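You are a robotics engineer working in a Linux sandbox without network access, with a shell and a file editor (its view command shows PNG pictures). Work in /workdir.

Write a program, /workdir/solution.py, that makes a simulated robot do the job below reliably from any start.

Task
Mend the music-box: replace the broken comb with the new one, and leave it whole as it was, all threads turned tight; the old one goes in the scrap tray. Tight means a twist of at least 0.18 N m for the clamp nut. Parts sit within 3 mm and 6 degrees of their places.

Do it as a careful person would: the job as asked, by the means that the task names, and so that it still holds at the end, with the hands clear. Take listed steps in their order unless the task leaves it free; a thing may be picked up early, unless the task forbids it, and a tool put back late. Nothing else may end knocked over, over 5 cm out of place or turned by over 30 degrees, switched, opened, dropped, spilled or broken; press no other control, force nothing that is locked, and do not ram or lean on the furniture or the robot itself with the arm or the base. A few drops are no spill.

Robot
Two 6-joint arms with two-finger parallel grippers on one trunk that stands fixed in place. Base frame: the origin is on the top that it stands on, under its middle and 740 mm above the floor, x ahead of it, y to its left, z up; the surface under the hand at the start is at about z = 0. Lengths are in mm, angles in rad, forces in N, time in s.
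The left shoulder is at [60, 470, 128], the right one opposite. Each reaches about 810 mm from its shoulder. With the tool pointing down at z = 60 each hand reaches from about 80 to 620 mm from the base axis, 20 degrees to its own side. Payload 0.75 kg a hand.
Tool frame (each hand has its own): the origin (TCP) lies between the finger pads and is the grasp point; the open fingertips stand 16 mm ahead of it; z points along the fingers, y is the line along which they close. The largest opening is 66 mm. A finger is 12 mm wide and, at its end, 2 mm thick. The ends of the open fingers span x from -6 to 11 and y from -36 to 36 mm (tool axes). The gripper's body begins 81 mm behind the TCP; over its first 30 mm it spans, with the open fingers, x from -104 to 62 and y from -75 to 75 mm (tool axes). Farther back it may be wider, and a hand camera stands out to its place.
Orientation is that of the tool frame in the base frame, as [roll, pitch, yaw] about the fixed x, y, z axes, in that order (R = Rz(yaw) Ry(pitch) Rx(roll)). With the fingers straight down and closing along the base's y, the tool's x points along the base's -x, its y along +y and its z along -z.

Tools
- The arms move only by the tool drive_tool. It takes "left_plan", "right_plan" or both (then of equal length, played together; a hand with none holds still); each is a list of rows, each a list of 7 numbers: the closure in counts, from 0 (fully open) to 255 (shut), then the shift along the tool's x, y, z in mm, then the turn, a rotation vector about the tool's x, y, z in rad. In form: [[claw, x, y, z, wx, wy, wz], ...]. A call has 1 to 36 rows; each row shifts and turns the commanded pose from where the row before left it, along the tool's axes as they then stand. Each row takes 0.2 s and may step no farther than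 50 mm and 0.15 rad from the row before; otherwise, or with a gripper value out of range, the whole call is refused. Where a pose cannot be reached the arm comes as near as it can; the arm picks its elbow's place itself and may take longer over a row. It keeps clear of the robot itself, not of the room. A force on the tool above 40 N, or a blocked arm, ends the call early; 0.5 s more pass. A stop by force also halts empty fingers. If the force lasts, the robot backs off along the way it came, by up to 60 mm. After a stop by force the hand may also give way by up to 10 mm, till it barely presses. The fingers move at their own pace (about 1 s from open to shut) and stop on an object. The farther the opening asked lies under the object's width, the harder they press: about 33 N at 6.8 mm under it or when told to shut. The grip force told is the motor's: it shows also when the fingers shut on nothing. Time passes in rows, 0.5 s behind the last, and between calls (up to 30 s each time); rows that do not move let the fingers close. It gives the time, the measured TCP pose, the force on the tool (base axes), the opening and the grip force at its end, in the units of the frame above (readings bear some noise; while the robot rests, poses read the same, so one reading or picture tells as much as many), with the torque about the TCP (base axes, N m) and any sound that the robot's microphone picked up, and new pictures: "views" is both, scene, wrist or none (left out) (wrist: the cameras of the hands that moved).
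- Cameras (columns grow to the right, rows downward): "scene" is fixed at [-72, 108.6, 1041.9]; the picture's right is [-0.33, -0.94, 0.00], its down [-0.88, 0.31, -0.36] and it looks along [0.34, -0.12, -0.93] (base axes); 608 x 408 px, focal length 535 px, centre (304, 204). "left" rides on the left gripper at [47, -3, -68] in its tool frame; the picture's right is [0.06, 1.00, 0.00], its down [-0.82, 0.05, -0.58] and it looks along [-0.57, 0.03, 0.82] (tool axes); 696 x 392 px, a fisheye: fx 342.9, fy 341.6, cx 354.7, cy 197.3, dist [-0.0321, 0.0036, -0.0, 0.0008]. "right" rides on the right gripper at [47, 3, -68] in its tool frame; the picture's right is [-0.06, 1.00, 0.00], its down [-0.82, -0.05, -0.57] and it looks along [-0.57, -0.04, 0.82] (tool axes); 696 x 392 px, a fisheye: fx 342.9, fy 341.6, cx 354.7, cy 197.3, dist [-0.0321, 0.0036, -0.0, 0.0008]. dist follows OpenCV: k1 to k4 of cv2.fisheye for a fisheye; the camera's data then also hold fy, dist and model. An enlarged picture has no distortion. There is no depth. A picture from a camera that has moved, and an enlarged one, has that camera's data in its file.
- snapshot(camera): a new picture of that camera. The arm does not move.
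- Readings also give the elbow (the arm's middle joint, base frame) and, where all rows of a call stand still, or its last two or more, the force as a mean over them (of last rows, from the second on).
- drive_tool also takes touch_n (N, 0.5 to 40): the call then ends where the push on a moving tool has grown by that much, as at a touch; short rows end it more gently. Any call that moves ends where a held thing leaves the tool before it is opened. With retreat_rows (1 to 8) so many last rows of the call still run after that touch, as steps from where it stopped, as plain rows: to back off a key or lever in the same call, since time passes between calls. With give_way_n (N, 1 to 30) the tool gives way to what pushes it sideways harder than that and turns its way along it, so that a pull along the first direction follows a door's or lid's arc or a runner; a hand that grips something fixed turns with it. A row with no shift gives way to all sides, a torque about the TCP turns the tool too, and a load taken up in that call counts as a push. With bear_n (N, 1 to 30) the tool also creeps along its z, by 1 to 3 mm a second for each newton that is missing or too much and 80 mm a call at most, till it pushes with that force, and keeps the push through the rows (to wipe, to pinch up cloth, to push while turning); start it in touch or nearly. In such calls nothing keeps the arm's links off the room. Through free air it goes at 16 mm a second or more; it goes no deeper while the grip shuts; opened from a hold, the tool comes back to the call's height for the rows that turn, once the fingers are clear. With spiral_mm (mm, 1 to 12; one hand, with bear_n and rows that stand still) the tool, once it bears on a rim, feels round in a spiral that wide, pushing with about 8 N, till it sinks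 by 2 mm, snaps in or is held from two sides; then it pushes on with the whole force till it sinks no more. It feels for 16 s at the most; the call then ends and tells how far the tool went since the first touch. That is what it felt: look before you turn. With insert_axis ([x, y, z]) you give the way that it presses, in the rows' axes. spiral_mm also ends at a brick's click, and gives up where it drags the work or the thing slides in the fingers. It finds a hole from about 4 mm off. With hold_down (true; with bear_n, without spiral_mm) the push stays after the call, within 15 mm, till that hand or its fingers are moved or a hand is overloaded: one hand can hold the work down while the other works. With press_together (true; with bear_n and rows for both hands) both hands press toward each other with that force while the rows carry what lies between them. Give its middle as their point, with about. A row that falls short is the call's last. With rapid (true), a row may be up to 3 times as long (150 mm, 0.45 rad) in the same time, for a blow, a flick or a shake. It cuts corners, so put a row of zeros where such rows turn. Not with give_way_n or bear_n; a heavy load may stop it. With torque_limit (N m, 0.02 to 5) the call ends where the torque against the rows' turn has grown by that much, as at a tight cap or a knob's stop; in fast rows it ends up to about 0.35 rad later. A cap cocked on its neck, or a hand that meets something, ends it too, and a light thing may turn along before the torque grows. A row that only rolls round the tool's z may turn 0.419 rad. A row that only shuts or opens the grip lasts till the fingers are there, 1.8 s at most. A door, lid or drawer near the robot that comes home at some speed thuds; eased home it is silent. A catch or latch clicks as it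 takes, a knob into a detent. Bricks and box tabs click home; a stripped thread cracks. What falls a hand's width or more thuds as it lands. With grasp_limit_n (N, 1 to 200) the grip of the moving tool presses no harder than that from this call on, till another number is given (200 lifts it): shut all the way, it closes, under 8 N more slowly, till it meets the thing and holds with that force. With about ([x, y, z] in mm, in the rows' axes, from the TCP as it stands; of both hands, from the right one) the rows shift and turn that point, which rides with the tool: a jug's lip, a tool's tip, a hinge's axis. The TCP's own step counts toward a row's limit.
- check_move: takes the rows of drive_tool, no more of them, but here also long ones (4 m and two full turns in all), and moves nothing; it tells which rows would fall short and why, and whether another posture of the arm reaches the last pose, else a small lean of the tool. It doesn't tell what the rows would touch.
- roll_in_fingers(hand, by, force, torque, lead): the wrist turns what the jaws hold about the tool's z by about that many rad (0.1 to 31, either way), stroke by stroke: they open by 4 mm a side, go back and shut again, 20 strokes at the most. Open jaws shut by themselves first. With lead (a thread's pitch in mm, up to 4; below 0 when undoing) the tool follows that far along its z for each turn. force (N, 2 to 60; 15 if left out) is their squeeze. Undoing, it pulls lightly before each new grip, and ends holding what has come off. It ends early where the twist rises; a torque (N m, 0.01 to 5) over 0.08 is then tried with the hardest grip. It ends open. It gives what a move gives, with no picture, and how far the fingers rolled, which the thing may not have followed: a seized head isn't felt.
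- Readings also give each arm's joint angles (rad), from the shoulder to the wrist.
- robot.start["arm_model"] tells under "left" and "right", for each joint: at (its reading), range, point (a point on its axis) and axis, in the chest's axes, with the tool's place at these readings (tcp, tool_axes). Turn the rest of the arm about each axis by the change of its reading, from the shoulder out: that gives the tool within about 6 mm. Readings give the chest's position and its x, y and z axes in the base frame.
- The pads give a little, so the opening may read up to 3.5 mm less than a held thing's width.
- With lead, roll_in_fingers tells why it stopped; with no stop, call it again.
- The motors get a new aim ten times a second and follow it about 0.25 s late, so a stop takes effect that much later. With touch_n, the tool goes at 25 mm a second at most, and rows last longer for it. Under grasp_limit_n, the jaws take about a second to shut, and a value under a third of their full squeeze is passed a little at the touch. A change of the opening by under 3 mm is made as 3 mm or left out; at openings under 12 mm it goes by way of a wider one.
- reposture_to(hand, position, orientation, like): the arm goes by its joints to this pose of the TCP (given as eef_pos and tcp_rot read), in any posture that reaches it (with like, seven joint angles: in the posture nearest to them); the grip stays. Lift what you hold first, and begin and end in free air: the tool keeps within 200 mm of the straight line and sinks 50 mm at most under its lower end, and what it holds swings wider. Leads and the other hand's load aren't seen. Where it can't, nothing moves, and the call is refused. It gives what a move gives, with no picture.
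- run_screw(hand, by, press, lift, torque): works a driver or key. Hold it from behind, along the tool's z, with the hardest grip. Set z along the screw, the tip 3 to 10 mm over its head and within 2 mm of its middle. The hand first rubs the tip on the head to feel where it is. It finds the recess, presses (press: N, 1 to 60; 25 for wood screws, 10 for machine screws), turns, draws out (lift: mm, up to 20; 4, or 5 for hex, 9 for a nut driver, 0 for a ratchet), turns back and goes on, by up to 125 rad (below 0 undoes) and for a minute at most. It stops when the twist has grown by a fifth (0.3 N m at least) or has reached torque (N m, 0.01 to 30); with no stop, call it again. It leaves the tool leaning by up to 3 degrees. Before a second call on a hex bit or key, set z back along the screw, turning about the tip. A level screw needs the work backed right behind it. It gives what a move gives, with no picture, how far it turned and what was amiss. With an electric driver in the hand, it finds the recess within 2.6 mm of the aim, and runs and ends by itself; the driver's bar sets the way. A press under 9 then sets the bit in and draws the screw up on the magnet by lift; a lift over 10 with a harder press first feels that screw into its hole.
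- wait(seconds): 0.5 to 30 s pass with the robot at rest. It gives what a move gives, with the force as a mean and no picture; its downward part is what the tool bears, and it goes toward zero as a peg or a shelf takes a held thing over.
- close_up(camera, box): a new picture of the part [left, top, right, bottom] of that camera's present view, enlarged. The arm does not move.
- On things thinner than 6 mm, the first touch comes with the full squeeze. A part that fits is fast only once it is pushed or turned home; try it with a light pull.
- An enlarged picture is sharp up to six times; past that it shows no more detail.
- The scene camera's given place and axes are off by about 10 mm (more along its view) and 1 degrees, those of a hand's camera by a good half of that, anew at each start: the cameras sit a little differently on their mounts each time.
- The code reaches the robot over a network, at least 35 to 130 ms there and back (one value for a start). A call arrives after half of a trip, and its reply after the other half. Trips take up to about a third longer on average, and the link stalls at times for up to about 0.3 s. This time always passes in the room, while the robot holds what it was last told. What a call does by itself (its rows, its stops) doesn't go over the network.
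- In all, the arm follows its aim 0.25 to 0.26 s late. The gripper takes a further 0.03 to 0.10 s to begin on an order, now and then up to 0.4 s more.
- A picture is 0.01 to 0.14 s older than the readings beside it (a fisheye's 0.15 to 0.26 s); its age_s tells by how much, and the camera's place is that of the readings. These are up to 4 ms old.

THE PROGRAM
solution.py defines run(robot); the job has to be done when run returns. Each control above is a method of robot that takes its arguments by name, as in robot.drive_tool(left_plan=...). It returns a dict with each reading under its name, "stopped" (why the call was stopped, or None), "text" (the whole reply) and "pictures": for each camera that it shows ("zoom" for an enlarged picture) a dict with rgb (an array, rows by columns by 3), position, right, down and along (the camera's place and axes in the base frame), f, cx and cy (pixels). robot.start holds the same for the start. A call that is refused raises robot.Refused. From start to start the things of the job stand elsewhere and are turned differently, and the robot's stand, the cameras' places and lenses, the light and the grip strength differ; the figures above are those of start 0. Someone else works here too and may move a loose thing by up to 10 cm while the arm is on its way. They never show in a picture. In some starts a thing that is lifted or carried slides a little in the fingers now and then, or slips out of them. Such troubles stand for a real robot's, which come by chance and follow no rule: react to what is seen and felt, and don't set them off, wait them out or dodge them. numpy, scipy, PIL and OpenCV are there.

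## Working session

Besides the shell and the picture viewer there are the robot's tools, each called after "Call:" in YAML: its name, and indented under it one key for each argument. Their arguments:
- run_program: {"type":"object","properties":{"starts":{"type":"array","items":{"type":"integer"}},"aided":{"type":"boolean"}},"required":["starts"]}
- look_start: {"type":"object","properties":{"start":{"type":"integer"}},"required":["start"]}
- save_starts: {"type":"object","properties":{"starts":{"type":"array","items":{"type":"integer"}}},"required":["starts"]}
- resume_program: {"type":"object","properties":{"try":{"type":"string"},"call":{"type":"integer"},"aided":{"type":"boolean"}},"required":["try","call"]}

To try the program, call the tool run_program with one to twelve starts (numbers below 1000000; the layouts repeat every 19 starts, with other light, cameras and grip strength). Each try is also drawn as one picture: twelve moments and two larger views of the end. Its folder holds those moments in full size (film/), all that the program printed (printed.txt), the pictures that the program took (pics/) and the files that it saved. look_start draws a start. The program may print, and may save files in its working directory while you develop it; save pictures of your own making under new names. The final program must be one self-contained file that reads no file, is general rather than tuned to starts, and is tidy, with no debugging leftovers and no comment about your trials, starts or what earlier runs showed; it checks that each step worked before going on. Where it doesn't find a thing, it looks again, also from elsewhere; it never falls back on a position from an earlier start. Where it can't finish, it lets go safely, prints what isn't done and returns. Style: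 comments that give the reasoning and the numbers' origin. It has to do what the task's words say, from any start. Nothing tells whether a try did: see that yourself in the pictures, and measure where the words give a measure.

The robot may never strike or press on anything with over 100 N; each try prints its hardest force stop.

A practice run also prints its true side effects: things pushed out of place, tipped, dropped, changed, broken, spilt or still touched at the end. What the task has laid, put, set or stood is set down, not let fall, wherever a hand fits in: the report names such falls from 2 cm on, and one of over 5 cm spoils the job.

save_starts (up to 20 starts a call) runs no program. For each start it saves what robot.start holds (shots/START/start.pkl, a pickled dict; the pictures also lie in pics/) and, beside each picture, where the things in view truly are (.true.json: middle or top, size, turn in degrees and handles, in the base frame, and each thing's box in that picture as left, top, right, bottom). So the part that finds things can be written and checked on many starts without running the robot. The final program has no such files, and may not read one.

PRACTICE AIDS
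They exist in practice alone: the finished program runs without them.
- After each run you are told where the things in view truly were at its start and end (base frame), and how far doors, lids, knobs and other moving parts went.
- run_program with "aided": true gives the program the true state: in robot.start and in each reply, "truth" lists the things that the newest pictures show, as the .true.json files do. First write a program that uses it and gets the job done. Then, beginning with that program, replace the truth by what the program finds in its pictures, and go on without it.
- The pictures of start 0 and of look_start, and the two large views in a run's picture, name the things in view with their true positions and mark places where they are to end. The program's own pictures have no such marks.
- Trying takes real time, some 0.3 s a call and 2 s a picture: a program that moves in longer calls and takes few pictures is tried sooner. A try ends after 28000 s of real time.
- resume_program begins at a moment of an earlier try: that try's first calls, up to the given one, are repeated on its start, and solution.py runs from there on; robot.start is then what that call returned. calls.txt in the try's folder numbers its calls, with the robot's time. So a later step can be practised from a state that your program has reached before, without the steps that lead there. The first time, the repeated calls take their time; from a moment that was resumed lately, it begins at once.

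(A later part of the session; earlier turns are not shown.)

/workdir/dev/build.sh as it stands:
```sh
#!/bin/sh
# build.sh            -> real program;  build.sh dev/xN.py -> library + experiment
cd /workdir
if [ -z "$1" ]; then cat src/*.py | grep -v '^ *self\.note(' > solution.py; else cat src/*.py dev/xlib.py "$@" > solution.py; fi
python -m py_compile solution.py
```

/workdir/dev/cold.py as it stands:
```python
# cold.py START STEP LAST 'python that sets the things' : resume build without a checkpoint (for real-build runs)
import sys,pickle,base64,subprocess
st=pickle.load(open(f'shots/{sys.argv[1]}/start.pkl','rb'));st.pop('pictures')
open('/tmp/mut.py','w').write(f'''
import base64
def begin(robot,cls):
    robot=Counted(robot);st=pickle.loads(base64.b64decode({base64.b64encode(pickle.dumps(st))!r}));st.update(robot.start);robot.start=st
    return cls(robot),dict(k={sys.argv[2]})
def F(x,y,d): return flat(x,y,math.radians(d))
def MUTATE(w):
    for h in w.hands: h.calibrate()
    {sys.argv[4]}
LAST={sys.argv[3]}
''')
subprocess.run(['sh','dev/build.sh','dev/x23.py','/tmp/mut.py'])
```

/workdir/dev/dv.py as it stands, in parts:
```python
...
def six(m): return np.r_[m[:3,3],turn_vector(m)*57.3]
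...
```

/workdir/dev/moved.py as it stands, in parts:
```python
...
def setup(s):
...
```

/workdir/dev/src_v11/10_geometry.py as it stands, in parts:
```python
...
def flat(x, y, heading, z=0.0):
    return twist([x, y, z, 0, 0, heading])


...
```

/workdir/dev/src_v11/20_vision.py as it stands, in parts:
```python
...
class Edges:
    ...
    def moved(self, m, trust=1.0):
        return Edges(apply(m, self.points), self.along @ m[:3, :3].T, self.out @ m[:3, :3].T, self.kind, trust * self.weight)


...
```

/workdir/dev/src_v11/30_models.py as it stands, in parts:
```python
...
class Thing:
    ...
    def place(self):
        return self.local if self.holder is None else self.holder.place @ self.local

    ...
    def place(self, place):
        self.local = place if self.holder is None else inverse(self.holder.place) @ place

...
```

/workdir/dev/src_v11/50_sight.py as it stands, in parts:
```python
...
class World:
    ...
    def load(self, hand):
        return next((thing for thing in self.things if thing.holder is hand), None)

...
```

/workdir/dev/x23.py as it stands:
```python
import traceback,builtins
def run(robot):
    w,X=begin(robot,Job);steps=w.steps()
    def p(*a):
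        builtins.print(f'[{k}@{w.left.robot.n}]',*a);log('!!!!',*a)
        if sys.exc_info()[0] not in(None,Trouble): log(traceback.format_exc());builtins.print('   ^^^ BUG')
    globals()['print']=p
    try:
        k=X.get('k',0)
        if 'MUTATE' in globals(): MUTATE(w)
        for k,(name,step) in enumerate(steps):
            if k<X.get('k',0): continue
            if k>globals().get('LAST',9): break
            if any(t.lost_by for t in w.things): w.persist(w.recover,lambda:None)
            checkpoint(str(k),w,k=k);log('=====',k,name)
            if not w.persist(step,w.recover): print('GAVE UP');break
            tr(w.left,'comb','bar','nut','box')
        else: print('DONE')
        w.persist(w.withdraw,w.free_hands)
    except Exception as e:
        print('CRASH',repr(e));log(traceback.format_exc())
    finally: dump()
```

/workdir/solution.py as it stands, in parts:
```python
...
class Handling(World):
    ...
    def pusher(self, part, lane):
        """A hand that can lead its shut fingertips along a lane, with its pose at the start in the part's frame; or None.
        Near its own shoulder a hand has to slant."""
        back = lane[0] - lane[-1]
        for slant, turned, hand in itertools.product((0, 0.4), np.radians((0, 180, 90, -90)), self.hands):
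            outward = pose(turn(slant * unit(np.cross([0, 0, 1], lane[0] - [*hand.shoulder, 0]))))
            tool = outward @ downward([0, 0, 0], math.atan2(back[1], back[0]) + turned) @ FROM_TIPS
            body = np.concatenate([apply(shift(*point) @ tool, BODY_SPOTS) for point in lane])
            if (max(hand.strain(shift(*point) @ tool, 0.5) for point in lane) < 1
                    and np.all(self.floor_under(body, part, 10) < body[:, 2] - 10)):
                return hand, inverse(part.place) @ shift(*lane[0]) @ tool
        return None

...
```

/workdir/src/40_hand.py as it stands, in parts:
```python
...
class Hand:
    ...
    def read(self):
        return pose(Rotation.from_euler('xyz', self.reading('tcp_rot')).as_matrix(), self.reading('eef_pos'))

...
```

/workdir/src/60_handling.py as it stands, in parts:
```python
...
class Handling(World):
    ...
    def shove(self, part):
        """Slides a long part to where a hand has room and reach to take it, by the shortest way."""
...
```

```bash
cd /workdir && cat > /tmp/t150.py <<'EOF'
exec(open('dev/moved.py').read().split("if __name__")[0])
w=setup(150)
w.new.local=flat(175,-316,math.radians(32))
print(six(w.box.place).round(),six(w.bar.place).round())
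def sl(p,h,st,way): print(h.side,six(st).round(1),way,six(p.place@st).round())
w.slide=sl
w.shove(w.new)
EOF
python /tmp/t150.py
```

```text
[247. -10.   0.   0.   0. -89.] [  90. -180.    0.    0.    0.  -89.]
right [   3.   -47.8   19.     0.  -180.    -0. ] [ 0. 45.  0.] [ 203. -355.   19.   50. -173.   -0.]
```

```bash
cd /workdir && python dev/cold.py 150 5 5 'w.box.local=F(247,-10,-89);w.tray.local=F(194,287,-118);w.new.local=F(175,-316,32);w.new.seen_by=w.hands[1];w.bar.give(None,F(110,-176,-90));w.old.give(w.tray,shift(z=4));[n.give(w.box,n.rest) for n in w.nuts]'
```

```text
(no output)
```

Call:
resume_program:
  try: "072_start150"
  call: 278
  aided: true

```text
start 150: the program ran to its end; ended at 663 s after 131 calls; force stops 0; side effects: none; picture: runs/076_start150/film.png
truly, at the start (base frame, mm): musical box middle [247.0, -10.0, 40.0], turned -89.0 degrees; new comb middle [246.0, -274.0, 5.0], turned 30.0 degrees; clamp bar middle [211.0, -10.0, 56.0], turned -89.0 degrees; clamp nut middle [210.0, 32.0, 67.0], turned -89.0 degrees; clamp nut middle [212.0, -52.0, 67.0], turned -89.0 degrees; broken comb middle [232.0, -10.0, 47.0], turned -89.0 degrees; scrap tray inside top [194.0, 287.0, 4.0], turned -118.0 degrees; leaflet middle [481.0, -49.0, 133.0], turned -91.0 degrees; scrap tray middle [194.0, 287.0, 13.0], turned -118.0 degrees
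truly, at the end (base frame, mm): musical box middle [247.0, -10.0, 40.0], turned -89.0 degrees; new comb middle [232.0, -10.0, 47.0], turned -89.0 degrees; clamp bar middle [110.0, -176.0, 4.0], turned -90.0 degrees; clamp nut middle [207.0, 87.0, 33.0], turned 37.0 degrees; clamp nut middle [213.0, -107.0, 33.0], turned -107.0 degrees; broken comb middle [194.0, 299.0, 9.0], turned 61.0 degrees; scrap tray inside top [194.0, 287.0, 4.0], turned -118.0 degrees; scrap tray middle [194.0, 287.0, 13.0], turned -118.0 degrees
```

```bash
cd /workdir && cat runs/076_start150/printed.txt | cut -c1-160 | head; cat dev/lg.sh; sh dev/lg.sh runs/076_start150 0 60 2>/dev/null | cut -c1-170 | head -50
```

```text
#!/bin/sh
# lg.sh RUN FROM TO : compact log of steps FROM..TO
awk "/===== $2/{p=1} /===== $(($3+1))/{p=0} p" /workdir/runs/$1/log.txt | sed 's/music-box/box/; s/clamp //; s/   */ /g; s/\[ /[/g; s/ sp \[.*//; s/stops so far: [0-9]*, the hardest at [0-9]* N//; s/-0\. /0 /g; s/\. / /g' | grep -vE '^ truth|^CHECK|^ \[[0-9]+ [a-z_]+\] *$' | cut -c1-160
```

View /workdir/runs/076_start150/film.png

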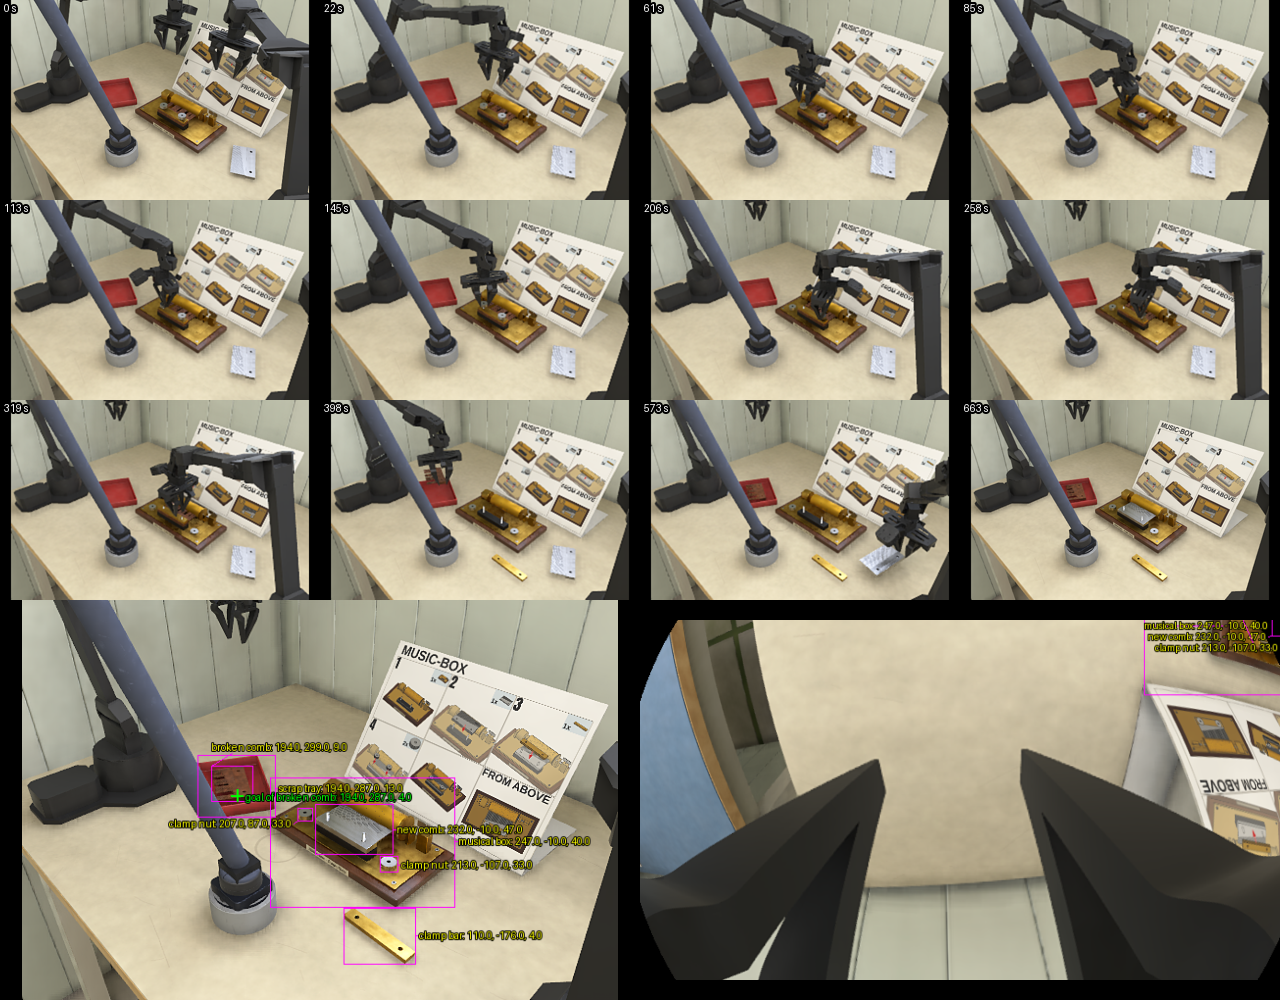

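```bash
cd /workdir && sh dev/lg.sh 076_start150 5 5 | head -30; sed -i 's/itertools.product((0, 0.4), np.radians/itertools.product((0.4,), np.radians/' solution.py && grep -n "product((0.4,)" solution.py
```

```text
===== 5 fit the new comb
 #4 t=504 see r new comb 0.80 n=65 d [-2.2 3.9 2.5 2.9 0.4 -3.3] tcp [31.6 -41.4 153.8]
 #5 t=507 see r new comb 0.68 n=45 d [-0.3 -0.7 -1.6 0 -0.2 -1 ] tcp [4 -48.3 74.3]
 #6 t=512 see r new comb 0.66 n=43 d [-0.4 -0.6 -0.5 -0.1 -0.1 -0.5] tcp [2.8 -49.2 46.9]
 #7 fallen r new comb | 0.82 p0 [167 -289 1.] h31 t3 | 0.80 p0 [167 -289 1.] h31 t3 | 0.78 p0 [167 -289 0.] h30 t4
 #8 fallen r new comb | 0.85 p0 [166 -288 -1.] h32 t0 | 0.85 p0 [166 -288 -1.] h32 t1 | 0.85 p0 [166 -288 -1.] h32 t1
 #9 t=541 see r new comb 0.92 n=134 d [1.7 1.2 1.4 -0.4 0.1 0.1] tcp [64.2 -18.7 147.2]
 #10 t=544 see r new comb 0.86 n=109 d [1.4 -2.1 -0.3 0.4 -0.1 -0.6] tcp [70.6 -22.3 66.5]
 #11 t=548 see r new comb 0.76 n=76 d [0.1 -0.3 -1.2 -0.3 0.4 -0.4] tcp [69.4 -22.5 30.1]
 #12 t=552 see r new comb 0.77 n=81 d [0.1 0 -0.1 0 0 0 ] tcp [69.5 -21.8 31.8]
 #13 t=555 see r new comb 0.74 n=54 d [-0.1 -0.3 -0.2 0.1 0.2 0.1] tcp [67.4 -22.1 18.9]
 nestle new comb [4.78 1.07 -1.71 0.1 -0.1 -0.07] F [0.2 1.2 5.1] T [-0.16 0.24 -0.07] z 18.9
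 #14 t=559 see r new comb 0.69 n=52 d [-0.3 0.1 0.1 0.1 0.1 0 ] tcp [62.1 -21.5 19.3]
 nestle new comb [-0.49 0.54 -2.29 0.05 0.19 -0.02] F [3.9 5.1 -1.6] T [-0.21 0.21 -0.07] z 19.3
 #15 t=562 see r new comb 0.68 n=47 d [1 -0.7 -0.6 -0.1 0 0 ] tcp [63 -22 15.6]
 nestle new comb [0.23 1.02 1.41 0.08 0.25 0.13] F [-1.7 -1.1 7.8] T [0.01 0.15 0.05] z 15.6
 #16 t=564 see r new comb 0.70 n=52 d [1.1 0.1 -0.1 0.2 0.1 -0.7] tcp [62 -21.5 16.2]
 nestle new comb [-0.76 0.54 0.78 -0.02 -0.26 0.82] F [4.1 4.6 -5.7] T [0.18 -0.09 0 ] z 16.2
 #17 t=567 held r new comb 0.71 n=47 [-0.7 0.2 0.6 -0.2 0.4 0.6] gap 24.5
 unhook new comb [319.49 -115.18 1.18 274.92 -43.99 0.25 0.68] F [1.3 1.3 -0.1] T [0.27 -0.2 -0.04] z 16.4
 #18 t=571 held r new comb 0.66 n=45 [-0.6 0.2 0.7 -0.7 -0.1 0.7] gap 24.5
 [67 drive_tool] stopped in row 27 (right hand): TOUCH; CP now lies on the row's line, as far along as the tool got
 set down new comb [3.71] F [-2.7 -1.7 -0.9] T [0.13 -0.35 0.07] z 20.0
 let go new comb [-2.08 0.11 0 ] F [1.1 0.4 -0.7] T [0.14 -0.21 0.02] z 20.0
 let go new comb [-0.98 0.85 -1.36] F [-4.4 -3.4 -2 ] T [0.17 -0.27 0.06] z 21.4
 let go new comb [0.44 0.73 -3.89] F [1.7 0.9 -7.1] T [0.13 -0.12 -0.04] z 24.0
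 gone new comb [1.28 0.03 -31.58] F [0.9 0.3 -7 ] T [0.15 -0.23 0.08] z 51.7
 #19 t=586 see r new comb 0.84 n=108 d [0 0.3 0.8 0.5 -0.5 0.1] tcp [63.8 -21.3 52.7]
 #20 t=590 see r new comb 0.87 n=128 d [-1.4 1.5 1.2 -0.3 0.1 1 ] tcp [61.3 -21.4 153 ]
 #21 t=593 see r new comb 0.87 n=113 d [1.6 -0.5 0.3 -0.1 -0.4 -0.7] tcp [72 -18 67.8]
1916:        for slant, turned, hand in itertools.product((0.4,), np.radians((0, 180, 90, -90)), self.hands):
```

Call:
resume_program:
  try: "072_start150"
  call: 278
  aided: true

```text
start 150: the program ran to its end; ended at 702 s after 143 calls; force stops 0; side effects: none; picture: runs/077_start150/film.png
truly, at the start (base frame, mm): musical box middle [247.0, -10.0, 40.0], turned -89.0 degrees; new comb middle [246.0, -274.0, 5.0], turned 30.0 degrees; clamp bar middle [211.0, -10.0, 56.0], turned -89.0 degrees; clamp nut middle [210.0, 32.0, 67.0], turned -89.0 degrees; clamp nut middle [212.0, -52.0, 67.0], turned -89.0 degrees; broken comb middle [232.0, -10.0, 47.0], turned -89.0 degrees; scrap tray inside top [194.0, 287.0, 4.0], turned -118.0 degrees; leaflet middle [481.0, -49.0, 133.0], turned -91.0 degrees; scrap tray middle [194.0, 287.0, 13.0], turned -118.0 degrees
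truly, at the end (base frame, mm): musical box middle [247.0, -10.0, 40.0], turned -89.0 degrees; new comb middle [233.0, -10.0, 47.0], turned -89.0 degrees; clamp bar middle [105.0, -171.0, 4.0], turned -96.0 degrees; clamp nut middle [207.0, 87.0, 33.0], turned 37.0 degrees; clamp nut middle [213.0, -107.0, 33.0], turned -107.0 degrees; broken comb middle [194.0, 299.0, 9.0], turned 61.0 degrees; scrap tray inside top [194.0, 287.0, 4.0], turned -118.0 degrees; scrap tray middle [194.0, 287.0, 13.0], turned -118.0 degrees
[5@58] Trouble: the new comb is out of the right hand's reach.
```

```bash
cd /workdir && sh dev/lg.sh 077_start150 5 5 | grep -vE "nestle|let go|gone|holes" | head -40
```

```text
===== 5 fit the new comb
 #4 t=507 see r new comb 0.88 n=114 d [-2.5 3.1 0.9 2.5 0.5 -3.8] tcp [6.3 -41.9 150.3]
 #5 t=510 see r new comb 0.73 n=58 d [0.5 1.1 0 -0.8 0.3 -0.4] tcp [7.5 -43.6 74.9]
 #6 t=514 see r new comb 0.56 n=30 d [0.1 0 -0.4 -0.1 0 -0.2] tcp [5.7 -44.6 45.2]
 #7 fallen r new comb | 0.88 p0 [160 -291 -2.] h36 t1 | 0.88 p0 [160 -291 -3.] h36 t1 | 0.51 p0 [163 -292 4.] h-145 t6
 #8 fallen r new comb | 0.78 p0 [160 -289 -1.] h36 t1 | 0.78 p0 [160 -289 -1.] h36 t1 | 0.77 p0 [160 -289 -1.] h36 t1
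 #9 t=539 see r new comb 0.87 n=112 d [1 -1.1 0.1 0.6 0.1 0 ] tcp [5.8 -42.5 148.6]
 #10 t=542 see r new comb 0.76 n=60 d [0.9 -0.2 0.2 -0.5 0.4 0 ] tcp [8.5 -43.9 78.4]
 #11 t=546 see r new comb 0.53 n=28 d [-0.5 -0.2 -0.2 -0.1 -0.2 -0.5] tcp [6.4 -44.6 44.7]
 #12 fallen r new comb | 0.87 p0 [135 -266 -3.] h45 t2 | 0.87 p0 [135 -266 -3.] h45 t2 | 0.54 p0 [134 -266 -2.] h-135 t3
 #13 fallen r new comb | 0.82 p0 [136 -264 -1.] h45 t1 | 0.82 p0 [136 -264 -1.] h45 t1 | 0.82 p0 [136 -264 -1.] h45 t1
 #14 t=574 see r new comb 0.81 n=72 d [-1.1 -2.2 1.6 1.2 -0.1 0.4] tcp [32 27.9 150.4]
!!!! Trouble: the new comb is out of the right hand's reach.
 #15 t=580 see r new comb 0.85 n=89 d [0.9 -2 -0.1 0 -0.8 0 ] tcp [80.4 -28 148.8]
 #16 t=582 see r new comb 0.85 n=95 d [0.4 0.2 1.2 0.7 -0.5 -0.4] tcp [84.3 -26.2 79.6]
 #17 t=586 see r new comb 0.79 n=91 d [0 1.1 -1.4 -1.1 0.4 -0.5] tcp [79.7 -26.6 44.3]
 #18 fallen r new comb | 0.81 p0 [91 -290 2.] h30 t2 | 0.60 p0 [90 -294 -6.] h-151 t5
 #19 fallen r new comb | 0.87 p0 [91 -290 1.] h30 t1 | 0.87 p0 [91 -290 1.] h30 t1 | 0.64 p0 [91 -293 -4.] h-150 t3
 #20 t=622 see r new comb 0.88 n=96 d [2.8 1.1 -1 0.4 1.1 0 ] tcp [108.6 11.9 145.6]
 #21 t=625 see r new comb 0.86 n=109 d [0.3 -0.3 -0.1 0 -0.4 -0.7] tcp [70.4 -20.4 62.7]
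 #22 t=629 see r new comb 0.79 n=85 d [0.6 -0.4 -0.3 -0.2 -0.1 -0.3] tcp [69.8 -20.8 33.9]
 #23 t=632 see r new comb 0.72 n=53 d [0.4 -0.2 -0.5 0.1 0 -0.1] tcp [67.9 -21.4 17.8]
 #24 t=636 see r new comb 0.70 n=53 d [-0.4 0.3 -0.2 0 0.1 -0.2] tcp [64 -20.9 20.2]
 #25 t=639 see r new comb 0.61 n=45 d [2.2 -1.4 -0.7 0 0 -0.1] tcp [63.7 -21.3 15.6]
 #26 t=642 see r new comb 0.71 n=54 d [0.5 0.8 0.4 0.1 0.2 -0.4] tcp [61.7 -21 18 ]
 #27 t=644 see r new comb 0.62 n=45 d [1 -0.8 -1.1 0 -0.1 -0.1] tcp [62.8 -22.4 15.2]
 #28 t=647 see r new comb 0.74 n=54 d [0.8 0.1 0.5 0 0.3 -0.6] tcp [61.7 -21.5 16.6]
 #29 t=650 held r new comb 0.73 n=49 [-0.7 0.1 0.1 -0.7 0 0.4] gap 24.5
 unhook new comb [324.34 -193.18 0.5 281.28 -121.06 0.09 0.73] F [-0.4 1.2 0.9] T [-0.04 -0.13 -0.01] z 16.9
 #30 t=654 held r new comb 0.68 n=46 [-0.6 0.2 0 -0.8 -0.1 0.8] gap 24.5
 #31 t=660 held r new comb 0.78 n=52 [-1 -0.2 0.2 -0.2 -0.1 0.5] gap 24.5
 #31 t=660 see r box 0.82 n=149 d [0.6 -2.3 3 -0.5 -0.9 -0.1] tcp [119.8 -40.6 121.1]
 #32 t=664 held r new comb 0.82 n=55 [-0.8 -0.2 0.3 -0.3 -1 0.6] gap 24.5
 #32 t=664 see r box 0.81 n=144 d [1.2 -1.8 -2.1 0.9 1.1 0 ] tcp [63.4 -36.1 118 ]
 #33 t=669 held r new comb 0.82 n=55 [-0.8 -0.2 0.2 -0.1 -1 0.6] gap 24.5
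 #33 t=669 see r box 0.77 n=106 d [0.1 0.7 0.1 0 0 -0.1] tcp [59.3 -33.5 92.7]
 #34 t=673 held r new comb 0.81 n=55 [-0.7 -0.2 0.2 -0.4 -1.3 0.6] gap 24.5
 #34 t=673 see r box 0.82 n=113 d [0.1 -0.1 0.2 0.2 -0.1 -0.1] tcp [61.6 -35 90.2]
 #35 t=677 held r new comb 0.80 n=54 [-0.7 -0.3 0.2 -0.5 -1.1 0.5] gap 24.5
 #35 t=677 see r box 0.79 n=117 d [-0.2 -0.1 0 0.1 0 0 ] tcp [62.6 -36.3 87 ]
```

```bash
cd /workdir && cp -r src dev/src_v12 && sh dev/build.sh && python dev/lint.py; wc solution.py; grep -n "note\b" solution.py | head
```

```text
unused def __len__
unused def __add__
unused def __getitem__
unused arg has_its_colour view
unused arg has_its_colour place
unused arg width_at grip
unused const YELLOWER
2251 lines; over 130: []
  2250  14517 112007 solution.py
```

Call:
run_program:
  starts: [154,155,156,157,158,159,160,161,162,163,164,165]

```text
start 154: the program ran to its end; ended at 921 s after 622 calls; force stops 0; side effects: none; picture: runs/078_start154/film.png
truly, at the start (base frame, mm): musical box middle [208.0, 96.0, 40.0], turned -88.0 degrees; new comb middle [278.0, -145.0, 5.0], turned -20.0 degrees; clamp bar middle [172.0, 95.0, 56.0], turned -88.0 degrees; clamp nut middle [170.0, 137.0, 67.0], turned -88.0 degrees; clamp nut middle [173.0, 53.0, 67.0], turned -88.0 degrees; broken comb middle [193.0, 96.0, 47.0], turned -88.0 degrees; scrap tray inside top [311.0, 406.0, 4.0], turned -73.0 degrees; leaflet middle [508.0, 12.0, 133.0], turned -92.0 degrees; scrap tray middle [311.0, 406.0, 13.0], turned -73.0 degrees
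truly, at the end (base frame, mm): musical box middle [206.0, 98.0, 40.0], turned -89.0 degrees; new comb middle [192.0, 98.0, 47.0], turned -89.0 degrees; clamp bar middle [171.0, 97.0, 56.0], turned -89.0 degrees; clamp nut middle [169.0, 139.0, 67.0], turned 29.0 degrees; clamp nut middle [171.0, 55.0, 67.0], turned 37.0 degrees; broken comb middle [306.0, 415.0, 9.0], turned 106.0 degrees; scrap tray inside top [311.0, 406.0, 4.0], turned -73.0 degrees; scrap tray middle [311.0, 406.0, 13.0], turned -73.0 degrees
The music-box is mended.

start 155: the program ran to its end; ended at 1070 s after 665 calls; force stops 0; side effects: none; picture: runs/078_start155/film.png
truly, at the start (base frame, mm): musical box middle [234.0, -164.0, 40.0], turned -76.0 degrees; new comb middle [270.0, -414.0, 5.0], turned 144.0 degrees; clamp bar middle [200.0, -173.0, 56.0], turned -76.0 degrees; clamp nut middle [189.0, -132.0, 67.0], turned -76.0 degrees; clamp nut middle [210.0, -214.0, 67.0], turned -76.0 degrees; broken comb middle [220.0, -168.0, 47.0], turned -76.0 degrees; scrap tray inside top [210.0, 210.0, 4.0], turned -58.0 degrees; scrap tray middle [210.0, 210.0, 13.0], turned -58.0 degrees
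truly, at the end (base frame, mm): musical box middle [231.0, -168.0, 40.0], turned -75.0 degrees; new comb middle [216.0, -172.0, 47.0], turned -74.0 degrees; clamp bar middle [196.0, -178.0, 56.0], turned -75.0 degrees; clamp nut middle [185.0, -137.0, 67.0], turned -137.0 degrees; clamp nut middle [207.0, -218.0, 67.0], turned -76.0 degrees; broken comb middle [209.0, 198.0, 9.0], turned 122.0 degrees; scrap tray inside top [210.0, 210.0, 4.0], turned -58.0 degrees; scrap tray middle [210.0, 210.0, 13.0], turned -58.0 degrees; leaflet middle [495.0, -81.0, 133.0], turned -88.0 degrees
Trouble: the jaws shut to 0.0 mm on the broken comb.
The music-box is mended.

start 156: the program ran to its end; ended at 945 s after 615 calls; force stops 0; side effects: none; picture: runs/078_start156/film.png
truly, at the start (base frame, mm): musical box middle [291.0, -99.0, 40.0], turned -101.0 degrees; new comb middle [296.0, -357.0, 5.0], turned -132.0 degrees; clamp bar middle [256.0, -92.0, 56.0], turned -101.0 degrees; clamp nut middle [264.0, -51.0, 67.0], turned -101.0 degrees; clamp nut middle [248.0, -133.0, 67.0], turned -101.0 degrees; broken comb middle [277.0, -96.0, 47.0], turned -101.0 degrees; scrap tray inside top [253.0, 237.0, 4.0], turned -122.0 degrees; leaflet middle [547.0, -94.0, 133.0], turned -88.0 degrees; scrap tray middle [253.0, 237.0, 13.0], turned -122.0 degrees
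truly, at the end (base frame, mm): musical box middle [290.0, -100.0, 40.0], turned -100.0 degrees; new comb middle [275.0, -98.0, 47.0], turned -101.0 degrees; clamp bar middle [254.0, -94.0, 56.0], turned -100.0 degrees; clamp nut middle [262.0, -52.0, 67.0], turned -131.0 degrees; clamp nut middle [247.0, -135.0, 67.0], turned 141.0 degrees; broken comb middle [255.0, 247.0, 9.0], turned 58.0 degrees; scrap tray inside top [253.0, 237.0, 4.0], turned -122.0 degrees; scrap tray middle [253.0, 237.0, 13.0], turned -122.0 degrees
Trouble: the jaws shut to 25.7 mm on the broken comb.
The music-box is mended.

start 157: the program ran to its end; ended at 929 s after 585 calls; force stops 0; side effects: none; picture: runs/078_start157/film.png
truly, at the start (base frame, mm): musical box middle [268.0, -22.0, 40.0], turned -75.0 degrees; new comb middle [413.0, -294.0, 5.0], turned -124.0 degrees; clamp bar middle [234.0, -31.0, 56.0], turned -75.0 degrees; clamp nut middle [223.0, 9.0, 67.0], turned -75.0 degrees; clamp nut middle [245.0, -72.0, 67.0], turned -75.0 degrees; broken comb middle [254.0, -26.0, 47.0], turned -75.0 degrees; scrap tray inside top [208.0, 303.0, 4.0], turned -80.0 degrees; scrap tray middle [208.0, 303.0, 13.0], turned -80.0 degrees; leaflet middle [560.0, 23.0, 133.0], turned -100.0 degrees
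truly, at the end (base frame, mm): musical box middle [267.0, -21.0, 40.0], turned -75.0 degrees; new comb middle [252.0, -25.0, 47.0], turned -75.0 degrees; clamp bar middle [233.0, -29.0, 56.0], turned -75.0 degrees; clamp nut middle [222.0, 10.0, 67.0], turned 60.0 degrees; clamp nut middle [243.0, -71.0, 67.0], turned -103.0 degrees; broken comb middle [203.0, 311.0, 9.0], turned 100.0 degrees; scrap tray inside top [208.0, 303.0, 4.0], turned -80.0 degrees; scrap tray middle [208.0, 303.0, 13.0], turned -80.0 degrees
The music-box is mended.

start 158: the program ran to its end; ended at 924 s after 606 calls; force stops 0; side effects: none; picture: runs/078_start158/film.png
truly, at the start (base frame, mm): musical box middle [290.0, -92.0, 40.0], turned -68.0 degrees; new comb middle [386.0, -351.0, 5.0], turned 5.0 degrees; clamp bar middle [256.0, -105.0, 56.0], turned -68.0 degrees; clamp nut middle [241.0, -66.0, 67.0], turned -68.0 degrees; clamp nut middle [272.0, -145.0, 67.0], turned -68.0 degrees; broken comb middle [276.0, -98.0, 47.0], turned -68.0 degrees; scrap tray inside top [187.0, 234.0, 4.0], turned -121.0 degrees; leaflet middle [546.0, -46.0, 133.0], turned -90.0 degrees; scrap tray middle [187.0, 234.0, 13.0], turned -121.0 degrees
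truly, at the end (base frame, mm): musical box middle [285.0, -97.0, 40.0], turned -68.0 degrees; new comb middle [272.0, -103.0, 47.0], turned -68.0 degrees; clamp bar middle [252.0, -112.0, 56.0], turned -67.0 degrees; clamp nut middle [236.0, -72.0, 67.0], turned -86.0 degrees; clamp nut middle [268.0, -150.0, 67.0], turned -61.0 degrees; broken comb middle [191.0, 222.0, 9.0], turned -121.0 degrees; scrap tray inside top [187.0, 234.0, 4.0], turned -121.0 degrees; scrap tray middle [187.0, 234.0, 13.0], turned -121.0 degrees
Trouble: the broken comb has slipped out of the left hand.
The music-box is mended.

start 159: the program ran to its end; ended at 2541 s after 1720 calls; force stops 0; side effects: none; picture: runs/078_start159/film.png
truly, at the start (base frame, mm): musical box middle [241.0, 16.0, 40.0], turned -115.0 degrees; new comb middle [289.0, -271.0, 5.0], turned -109.0 degrees; clamp bar middle [208.0, 32.0, 56.0], turned -115.0 degrees; clamp nut middle [226.0, 70.0, 67.0], turned -115.0 degrees; clamp nut middle [191.0, -6.0, 67.0], turned -115.0 degrees; broken comb middle [228.0, 23.0, 47.0], turned -115.0 degrees; scrap tray inside top [280.0, 338.0, 4.0], turned -96.0 degrees; leaflet middle [532.0, 56.0, 133.0], turned -99.0 degrees; scrap tray middle [280.0, 338.0, 13.0], turned -96.0 degrees
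truly, at the end (base frame, mm): musical box middle [240.0, 18.0, 40.0], turned -115.0 degrees; new comb middle [227.0, 23.0, 47.0], turned -115.0 degrees; clamp bar middle [207.0, 33.0, 56.0], turned -115.0 degrees; clamp nut middle [225.0, 71.0, 67.0], turned -41.0 degrees; clamp nut middle [190.0, -5.0, 67.0], turned 151.0 degrees; broken comb middle [279.0, 345.0, 9.0], turned 84.0 degrees; scrap tray middle [280.0, 338.0, 13.0], turned -96.0 degrees
Trouble: the jaws shut to 25.7 mm on the broken comb.
Trouble: the left hand does not get to the music-box.
Trouble: the clamp bar has slipped out of the left hand.
Trouble: the left hand does not get to the music-box.
Trouble: the left hand does not get to the music-box.
Trouble: the clamp bar has slipped out of the left hand.
Trouble: the left hand does not get to the music-box.
Trouble: the left hand does not get to the music-box.
Trouble: the left hand does not get to the music-box.
Trouble: the left hand does not get to the music-box.
Trouble: the left hand does not get to the music-box.
Trouble: the right nut does not catch on its thread.
The music-box is mended.

start 160: the program ran to its end; ended at 983 s after 610 calls; force stops 0; side effects: none; picture: runs/078_start160/film.png
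truly, at the start (base frame, mm): musical box middle [263.0, -7.0, 40.0], turned -95.0 degrees; new comb middle [190.0, -283.0, 5.0], turned -45.0 degrees; clamp bar middle [227.0, -4.0, 56.0], turned -95.0 degrees; clamp nut middle [231.0, 38.0, 67.0], turned -95.0 degrees; clamp nut middle [224.0, -45.0, 67.0], turned -95.0 degrees; broken comb middle [249.0, -5.0, 47.0], turned -95.0 degrees; scrap tray inside top [318.0, 322.0, 4.0], turned -65.0 degrees; leaflet middle [547.0, -36.0, 133.0], turned -90.0 degrees; scrap tray middle [318.0, 322.0, 13.0], turned -65.0 degrees
truly, at the end (base frame, mm): musical box middle [263.0, -8.0, 40.0], turned -94.0 degrees; new comb middle [249.0, -7.0, 47.0], turned -94.0 degrees; clamp bar middle [227.0, -5.0, 56.0], turned -94.0 degrees; clamp nut middle [230.0, 36.0, 67.0], turned -55.0 degrees; clamp nut middle [223.0, -47.0, 67.0], turned -122.0 degrees; broken comb middle [329.0, 319.0, 9.0], turned -65.0 degrees; scrap tray inside top [318.0, 322.0, 4.0], turned -65.0 degrees; scrap tray middle [318.0, 322.0, 13.0], turned -65.0 degrees
The music-box is mended.

start 161: the program ran to its end; ended at 1008 s after 686 calls; force stops 0; side effects: none; picture: runs/078_start161/film.png
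truly, at the start (base frame, mm): musical box middle [278.0, -50.0, 40.0], turned -50.0 degrees; new comb middle [224.0, -317.0, 5.0], turned -101.0 degrees; clamp bar middle [251.0, -73.0, 56.0], turned -50.0 degrees; clamp nut middle [224.0, -41.0, 67.0], turned -50.0 degrees; clamp nut middle [278.0, -106.0, 67.0], turned -50.0 degrees; broken comb middle [267.0, -60.0, 47.0], turned -50.0 degrees; scrap tray inside top [229.0, 266.0, 4.0], turned -80.0 degrees; leaflet middle [621.0, 65.0, 133.0], turned -89.0 degrees; scrap tray middle [229.0, 266.0, 13.0], turned -80.0 degrees
truly, at the end (base frame, mm): musical box middle [276.0, -53.0, 40.0], turned -50.0 degrees; new comb middle [265.0, -63.0, 47.0], turned -50.0 degrees; clamp bar middle [249.0, -77.0, 56.0], turned -50.0 degrees; clamp nut middle [222.0, -44.0, 67.0], turned -53.0 degrees; clamp nut middle [276.0, -108.0, 67.0], turned -46.0 degrees; broken comb middle [239.0, 258.0, 9.0], turned -80.0 degrees; scrap tray inside top [229.0, 266.0, 4.0], turned -80.0 degrees; scrap tray middle [229.0, 266.0, 13.0], turned -80.0 degrees
Trouble: the jaws shut to 0.0 mm on the broken comb.
Trouble: the jaws shut to 25.8 mm on the broken comb.
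The music-box is mended.

start 162: the program ran to its end; ended at 1092 s after 741 calls; force stops 0; side effects: none; picture: runs/078_start162/film.png
truly, at the start (base frame, mm): musical box middle [287.0, -21.0, 40.0], turned -110.0 degrees; new comb middle [212.0, -338.0, 5.0], turned -74.0 degrees; clamp bar middle [253.0, -9.0, 56.0], turned -110.0 degrees; clamp nut middle [267.0, 30.0, 67.0], turned -110.0 degrees; clamp nut middle [239.0, -49.0, 67.0], turned -110.0 degrees; broken comb middle [273.0, -16.0, 47.0], turned -110.0 degrees; scrap tray inside top [318.0, 316.0, 4.0], turned -97.0 degrees; scrap tray middle [318.0, 316.0, 13.0], turned -97.0 degrees; leaflet middle [565.0, 27.0, 133.0], turned -96.0 degrees
truly, at the end (base frame, mm): musical box middle [286.0, -20.0, 40.0], turned -110.0 degrees; new comb middle [272.0, -16.0, 47.0], turned -110.0 degrees; clamp bar middle [251.0, -7.0, 56.0], turned -110.0 degrees; clamp nut middle [266.0, 32.0, 67.0], turned -18.0 degrees; clamp nut middle [238.0, -47.0, 67.0], turned 176.0 degrees; broken comb middle [326.0, 308.0, 9.0], turned -97.0 degrees; scrap tray inside top [318.0, 316.0, 4.0], turned -97.0 degrees; scrap tray middle [318.0, 316.0, 13.0], turned -97.0 degrees
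The music-box is mended.

start 163: the program ran to its end; ended at 932 s after 580 calls; force stops 0; side effects: none; picture: runs/078_start163/film.png
truly, at the start (base frame, mm): musical box middle [293.0, 14.0, 40.0], turned -46.0 degrees; new comb middle [232.0, -317.0, 5.0], turned 130.0 degrees; clamp bar middle [267.0, -11.0, 56.0], turned -46.0 degrees; clamp nut middle [238.0, 19.0, 67.0], turned -46.0 degrees; clamp nut middle [296.0, -42.0, 67.0], turned -46.0 degrees; broken comb middle [283.0, 3.0, 47.0], turned -46.0 degrees; scrap tray inside top [243.0, 359.0, 4.0], turned -117.0 degrees; leaflet middle [573.0, 35.0, 133.0], turned -88.0 degrees; scrap tray middle [243.0, 359.0, 13.0], turned -117.0 degrees
truly, at the end (base frame, mm): musical box middle [293.0, 13.0, 40.0], turned -47.0 degrees; new comb middle [282.0, 4.0, 47.0], turned -47.0 degrees; clamp bar middle [267.0, -11.0, 56.0], turned -47.0 degrees; clamp nut middle [238.0, 19.0, 67.0], turned 128.0 degrees; clamp nut middle [296.0, -42.0, 67.0], turned -65.0 degrees; broken comb middle [242.0, 368.0, 9.0], turned 63.0 degrees; scrap tray inside top [243.0, 359.0, 4.0], turned -117.0 degrees; scrap tray middle [243.0, 359.0, 13.0], turned -117.0 degrees
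The music-box is mended.

start 164: the program ran to its end; ended at 1033 s after 654 calls; force stops 0; side effects: none; picture: runs/078_start164/film.png
truly, at the start (base frame, mm): musical box middle [213.0, -53.0, 40.0], turned -124.0 degrees; new comb middle [338.0, -339.0, 5.0], turned -47.0 degrees; clamp bar middle [183.0, -33.0, 56.0], turned -124.0 degrees; clamp nut middle [206.0, 2.0, 67.0], turned -124.0 degrees; clamp nut middle [159.0, -68.0, 67.0], turned -124.0 degrees; broken comb middle [200.0, -45.0, 47.0], turned -124.0 degrees; scrap tray inside top [354.0, 283.0, 4.0], turned -86.0 degrees; leaflet middle [616.0, 14.0, 133.0], turned -97.0 degrees; scrap tray middle [354.0, 283.0, 13.0], turned -86.0 degrees
truly, at the end (base frame, mm): musical box middle [212.0, -54.0, 40.0], turned -124.0 degrees; new comb middle [200.0, -45.0, 47.0], turned -123.0 degrees; clamp bar middle [182.0, -33.0, 56.0], turned -124.0 degrees; clamp nut middle [206.0, 1.0, 67.0], turned -54.0 degrees; clamp nut middle [159.0, -68.0, 67.0], turned 164.0 degrees; broken comb middle [363.0, 277.0, 9.0], turned -86.0 degrees; scrap tray inside top [354.0, 283.0, 4.0], turned -86.0 degrees; scrap tray middle [354.0, 283.0, 13.0], turned -86.0 degrees
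Trouble: the broken comb is not square in the fingers.
Trouble: the broken comb does not hang well in the fingers.
The music-box is mended.

start 165: the program ran to its end; ended at 997 s after 630 calls; force stops 0; side effects: none; picture: runs/078_start165/film.png
truly, at the start (base frame, mm): musical box middle [230.0, -32.0, 40.0], turned -131.0 degrees; new comb middle [440.0, -271.0, 5.0], turned -174.0 degrees; clamp bar middle [203.0, -8.0, 56.0], turned -131.0 degrees; clamp nut middle [230.0, 24.0, 67.0], turned -131.0 degrees; clamp nut middle [175.0, -40.0, 67.0], turned -131.0 degrees; broken comb middle [219.0, -22.0, 47.0], turned -131.0 degrees; scrap tray inside top [263.0, 297.0, 4.0], turned -121.0 degrees; scrap tray middle [263.0, 297.0, 13.0], turned -121.0 degrees; leaflet middle [618.0, 72.0, 133.0], turned -93.0 degrees
truly, at the end (base frame, mm): musical box middle [229.0, -32.0, 40.0], turned -130.0 degrees; new comb middle [218.0, -23.0, 47.0], turned -130.0 degrees; clamp bar middle [202.0, -9.0, 56.0], turned -130.0 degrees; clamp nut middle [229.0, 23.0, 67.0], turned -163.0 degrees; clamp nut middle [175.0, -41.0, 67.0], turned 155.0 degrees; broken comb middle [265.0, 307.0, 9.0], turned 59.0 degrees; scrap tray inside top [263.0, 297.0, 4.0], turned -121.0 degrees; scrap tray middle [263.0, 297.0, 13.0], turned -121.0 degrees
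The music-box is mended.
```

```bash
cd /workdir && cmp solution.py runs/078_start159/solution.py; cat dev/rp.py; ls runs/078_start159 | head; ls runs/078_start159/pics | wc -l; sed -n 1,3p runs/078_start159/calls.txt
```

```text
exec(open('/workdir/dev/dv.py').read())
def fake(run,side):
    """World + calibrated hand for replaying the pictures of a real-build run (in-hand geometry only)."""
    st=pickle.load(open('shots/0/start.pkl','rb'))
    class R: start=st
    w=World(R());h=w.hands[side=='right']
    fs=sorted(glob.glob(f'runs/{run}/pics/*_{side}.png'),key=lambda f:int(f.split('/')[-1].split('_')[0]))[1:3]
    it=iter(fs)
    h.open_to=lambda g,**o:h.readings.__setitem__(f'{side}_finger_gap',g)
    h.look=lambda:View(load(next(it)),h.tool@h.mount)
    h.calibrate();assert h.calibrated
    def at(n,gap):
        h.open_to(gap);h.look=lambda:View(load(f'runs/{run}/pics/{n:03d}_{side}.png'),h.tool@h.mount)
    return w,h,at
calls.txt
film
film.png
pics
printed.txt
solution.py
854
1 2.8 s drive_tool
2 6.0 s drive_tool
3 7.5 s drive_tool
```

View /workdir/runs/078_start159/film.png

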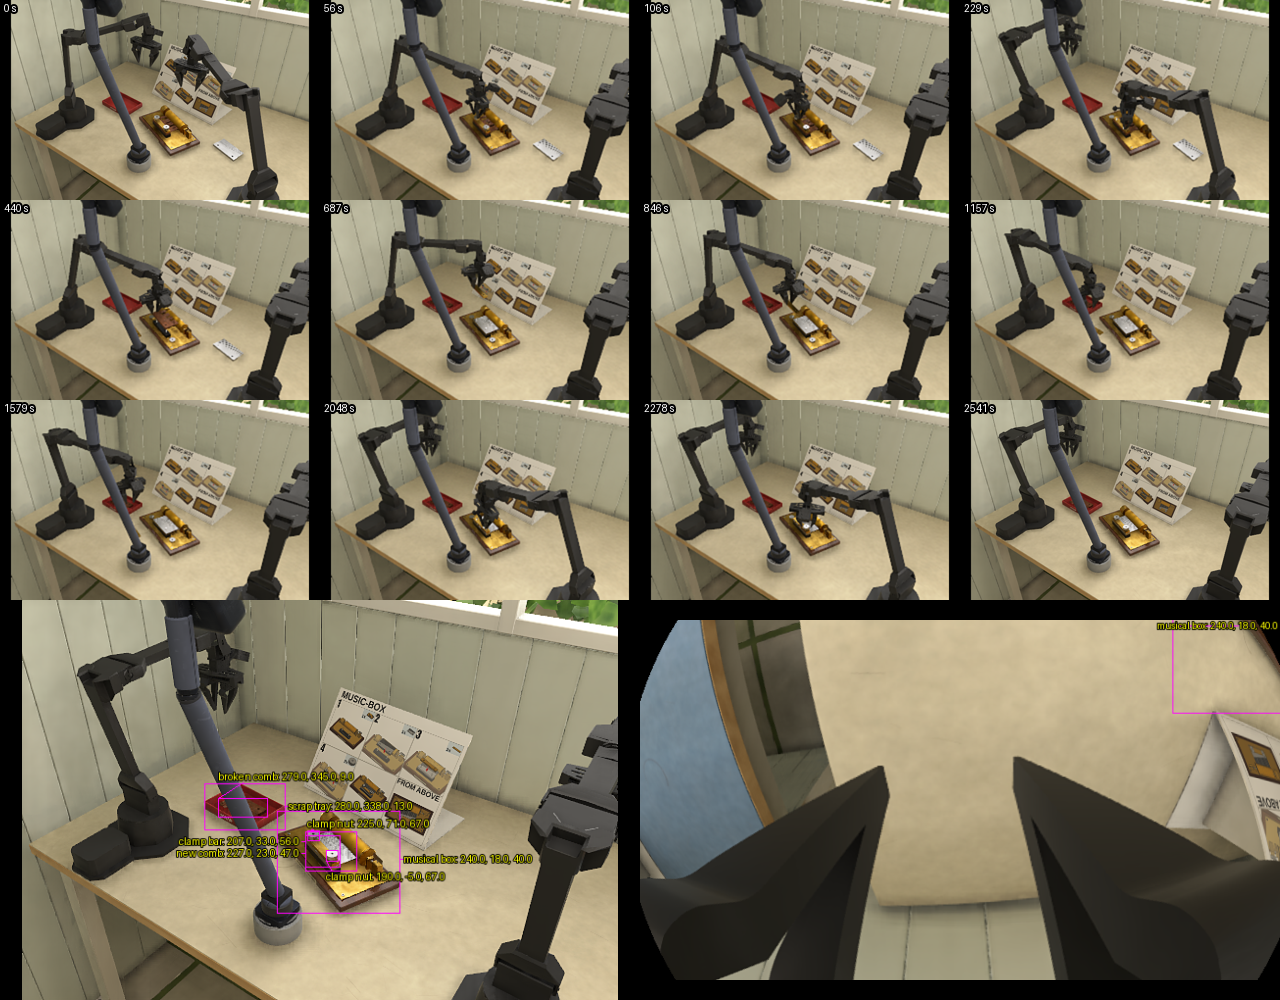

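```bash
cd /workdir && ls runs/078_start159/pics | sed -n 1,6p; python - <<'EOF'
import json,glob,numpy as np
fs=sorted(glob.glob('runs/078_start159/pics/*.json'),key=lambda f:int(f.split('/')[-1].split('_')[0]))
print(json.load(open(fs[100])))
calls={int(l.split()[0]):float(l.split()[1]) for l in open('runs/078_start159/calls.txt')}
for f in fs:
    n=int(f.split('/')[-1].split('_')[0]);d=json.load(open(f))
    if 75<=n<=125: print(f.split('/')[-1],np.round(d['position']),np.round(d['along'],2))
EOF
```

```text
000_left.json
000_left.png
000_right.json
000_right.png
000_scene.json
000_scene.png
{'position': [317.1, 164.6, 255.5], 'right': [0.9253, -0.3783, -0.0258], 'down': [-0.2924, -0.7554, 0.5864], 'along': [-0.2413, -0.5351, -0.8096], 'f': 342.9, 'cx': 354.7, 'cy': 197.3, 'fy': 341.6, 'dist': [-0.0321, 0.0036, -0.0, 0.0008], 'model': 'fisheye', 'age_s': 0.223}
123_left.json [201. 130. 170.] [ 0.54 -0.25 -0.8 ]
```

```bash
cd /workdir && python - <<'EOF'
import json,glob,numpy as np
fs=sorted(glob.glob('runs/078_start159/pics/*.json'),key=lambda f:int(f.split('/')[-1].split('_')[0]))
calls={int(l.split()[0]):float(l.split()[1]) for l in open('runs/078_start159/calls.txt')}
for f in fs:
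    n=int(f.split('/')[-1].split('_')[0]);d=json.load(open(f))
    if 660<=calls.get(n,0)<=860: print(f.split('/')[-1],calls[n],np.round(d['position']),np.round(d['along'],2))
EOF
```

```text
432_right.json 660.1 [156. -68. 140.] [ 0.33  0.52 -0.79]
435_right.json 664.4 [156. -68. 149.] [ 0.33  0.5  -0.8 ]
438_right.json 668.6 [162. -62. 170.] [ 0.29  0.5  -0.81]
441_right.json 672.9 [160. -62. 158.] [ 0.31  0.46 -0.83]
444_right.json 677.2 [160. -61. 152.] [ 0.31  0.46 -0.83]
447_right.json 681.5 [159. -61. 127.] [ 0.31  0.44 -0.85]
455_right.json 691.7 [157. -62. 161.] [ 0.31  0.43 -0.85]
460_left.json 700.7 [184. 220. 213.] [-0.2  -0.56 -0.8 ]
463_left.json 705.9 [180. 227. 126.] [-0.22 -0.58 -0.79]
466_left.json 710.0 [175. 222.  98.] [-0.21 -0.58 -0.79]
469_left.json 715.2 [180. 224.  96.] [-0.21 -0.58 -0.79]
476_left.json 724.5 [177. 224.  83.] [-0.21 -0.57 -0.79]
479_left.json 728.7 [178. 222.  95.] [-0.21 -0.58 -0.79]
482_left.json 733.7 [276. 192. 180.] [-0.18 -0.61 -0.77]
485_left.json 737.9 [240.  94. 192.] [-0.24 -0.55 -0.8 ]
488_left.json 742.2 [312. 166. 255.] [-0.24 -0.55 -0.8 ]
491_left.json 746.4 [239.  95. 199.] [-0.2  -0.57 -0.79]
494_left.json 750.8 [313. 161. 257.] [-0.23 -0.54 -0.81]
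497_left.json 755.0 [234.  96. 200.] [-0.2  -0.57 -0.79]
501_left.json 762.8 [317. 165. 256.] [-0.24 -0.54 -0.81]
504_left.json 772.8 [236.  98. 196.] [-0.2  -0.57 -0.79]
507_left.json 776.2 [314. 161. 257.] [-0.24 -0.54 -0.81]
510_left.json 778.7 [238.  97. 196.] [-0.2  -0.57 -0.79]
513_left.json 782.4 [316. 162. 256.] [-0.24 -0.54 -0.81]
516_left.json 785.3 [236.  95. 195.] [-0.21 -0.57 -0.8 ]
519_left.json 789.4 [313. 163. 257.] [-0.24 -0.54 -0.81]
522_left.json 792.0 [238.  96. 199.] [-0.21 -0.57 -0.79]
526_left.json 795.1 [316. 163. 253.] [-0.24 -0.54 -0.81]
529_left.json 798.6 [237.  96. 199.] [-0.21 -0.57 -0.79]
532_left.json 803.6 [315. 165. 258.] [-0.24 -0.54 -0.81]
535_left.json 807.5 [236.  94. 194.] [-0.21 -0.57 -0.8 ]
538_left.json 813.0 [316. 162. 257.] [-0.24 -0.54 -0.81]
541_left.json 818.3 [236.  95. 198.] [-0.21 -0.57 -0.79]
544_left.json 821.0 [316. 164. 256.] [-0.24 -0.54 -0.81]
547_left.json 824.3 [239. 100. 195.] [-0.22 -0.6  -0.77]
550_left.json 828.1 [314. 160. 256.] [-0.24 -0.54 -0.8 ]
561_left.json 840.6 [182. 230. 116.] [-0.25 -0.61 -0.75]
565_left.json 846.3 [181. 226. 216.] [-0.22 -0.58 -0.78]
568_left.json 849.8 [183. 221. 128.] [-0.23 -0.57 -0.79]
571_left.json 854.1 [180. 224.  95.] [-0.23 -0.57 -0.79]
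```

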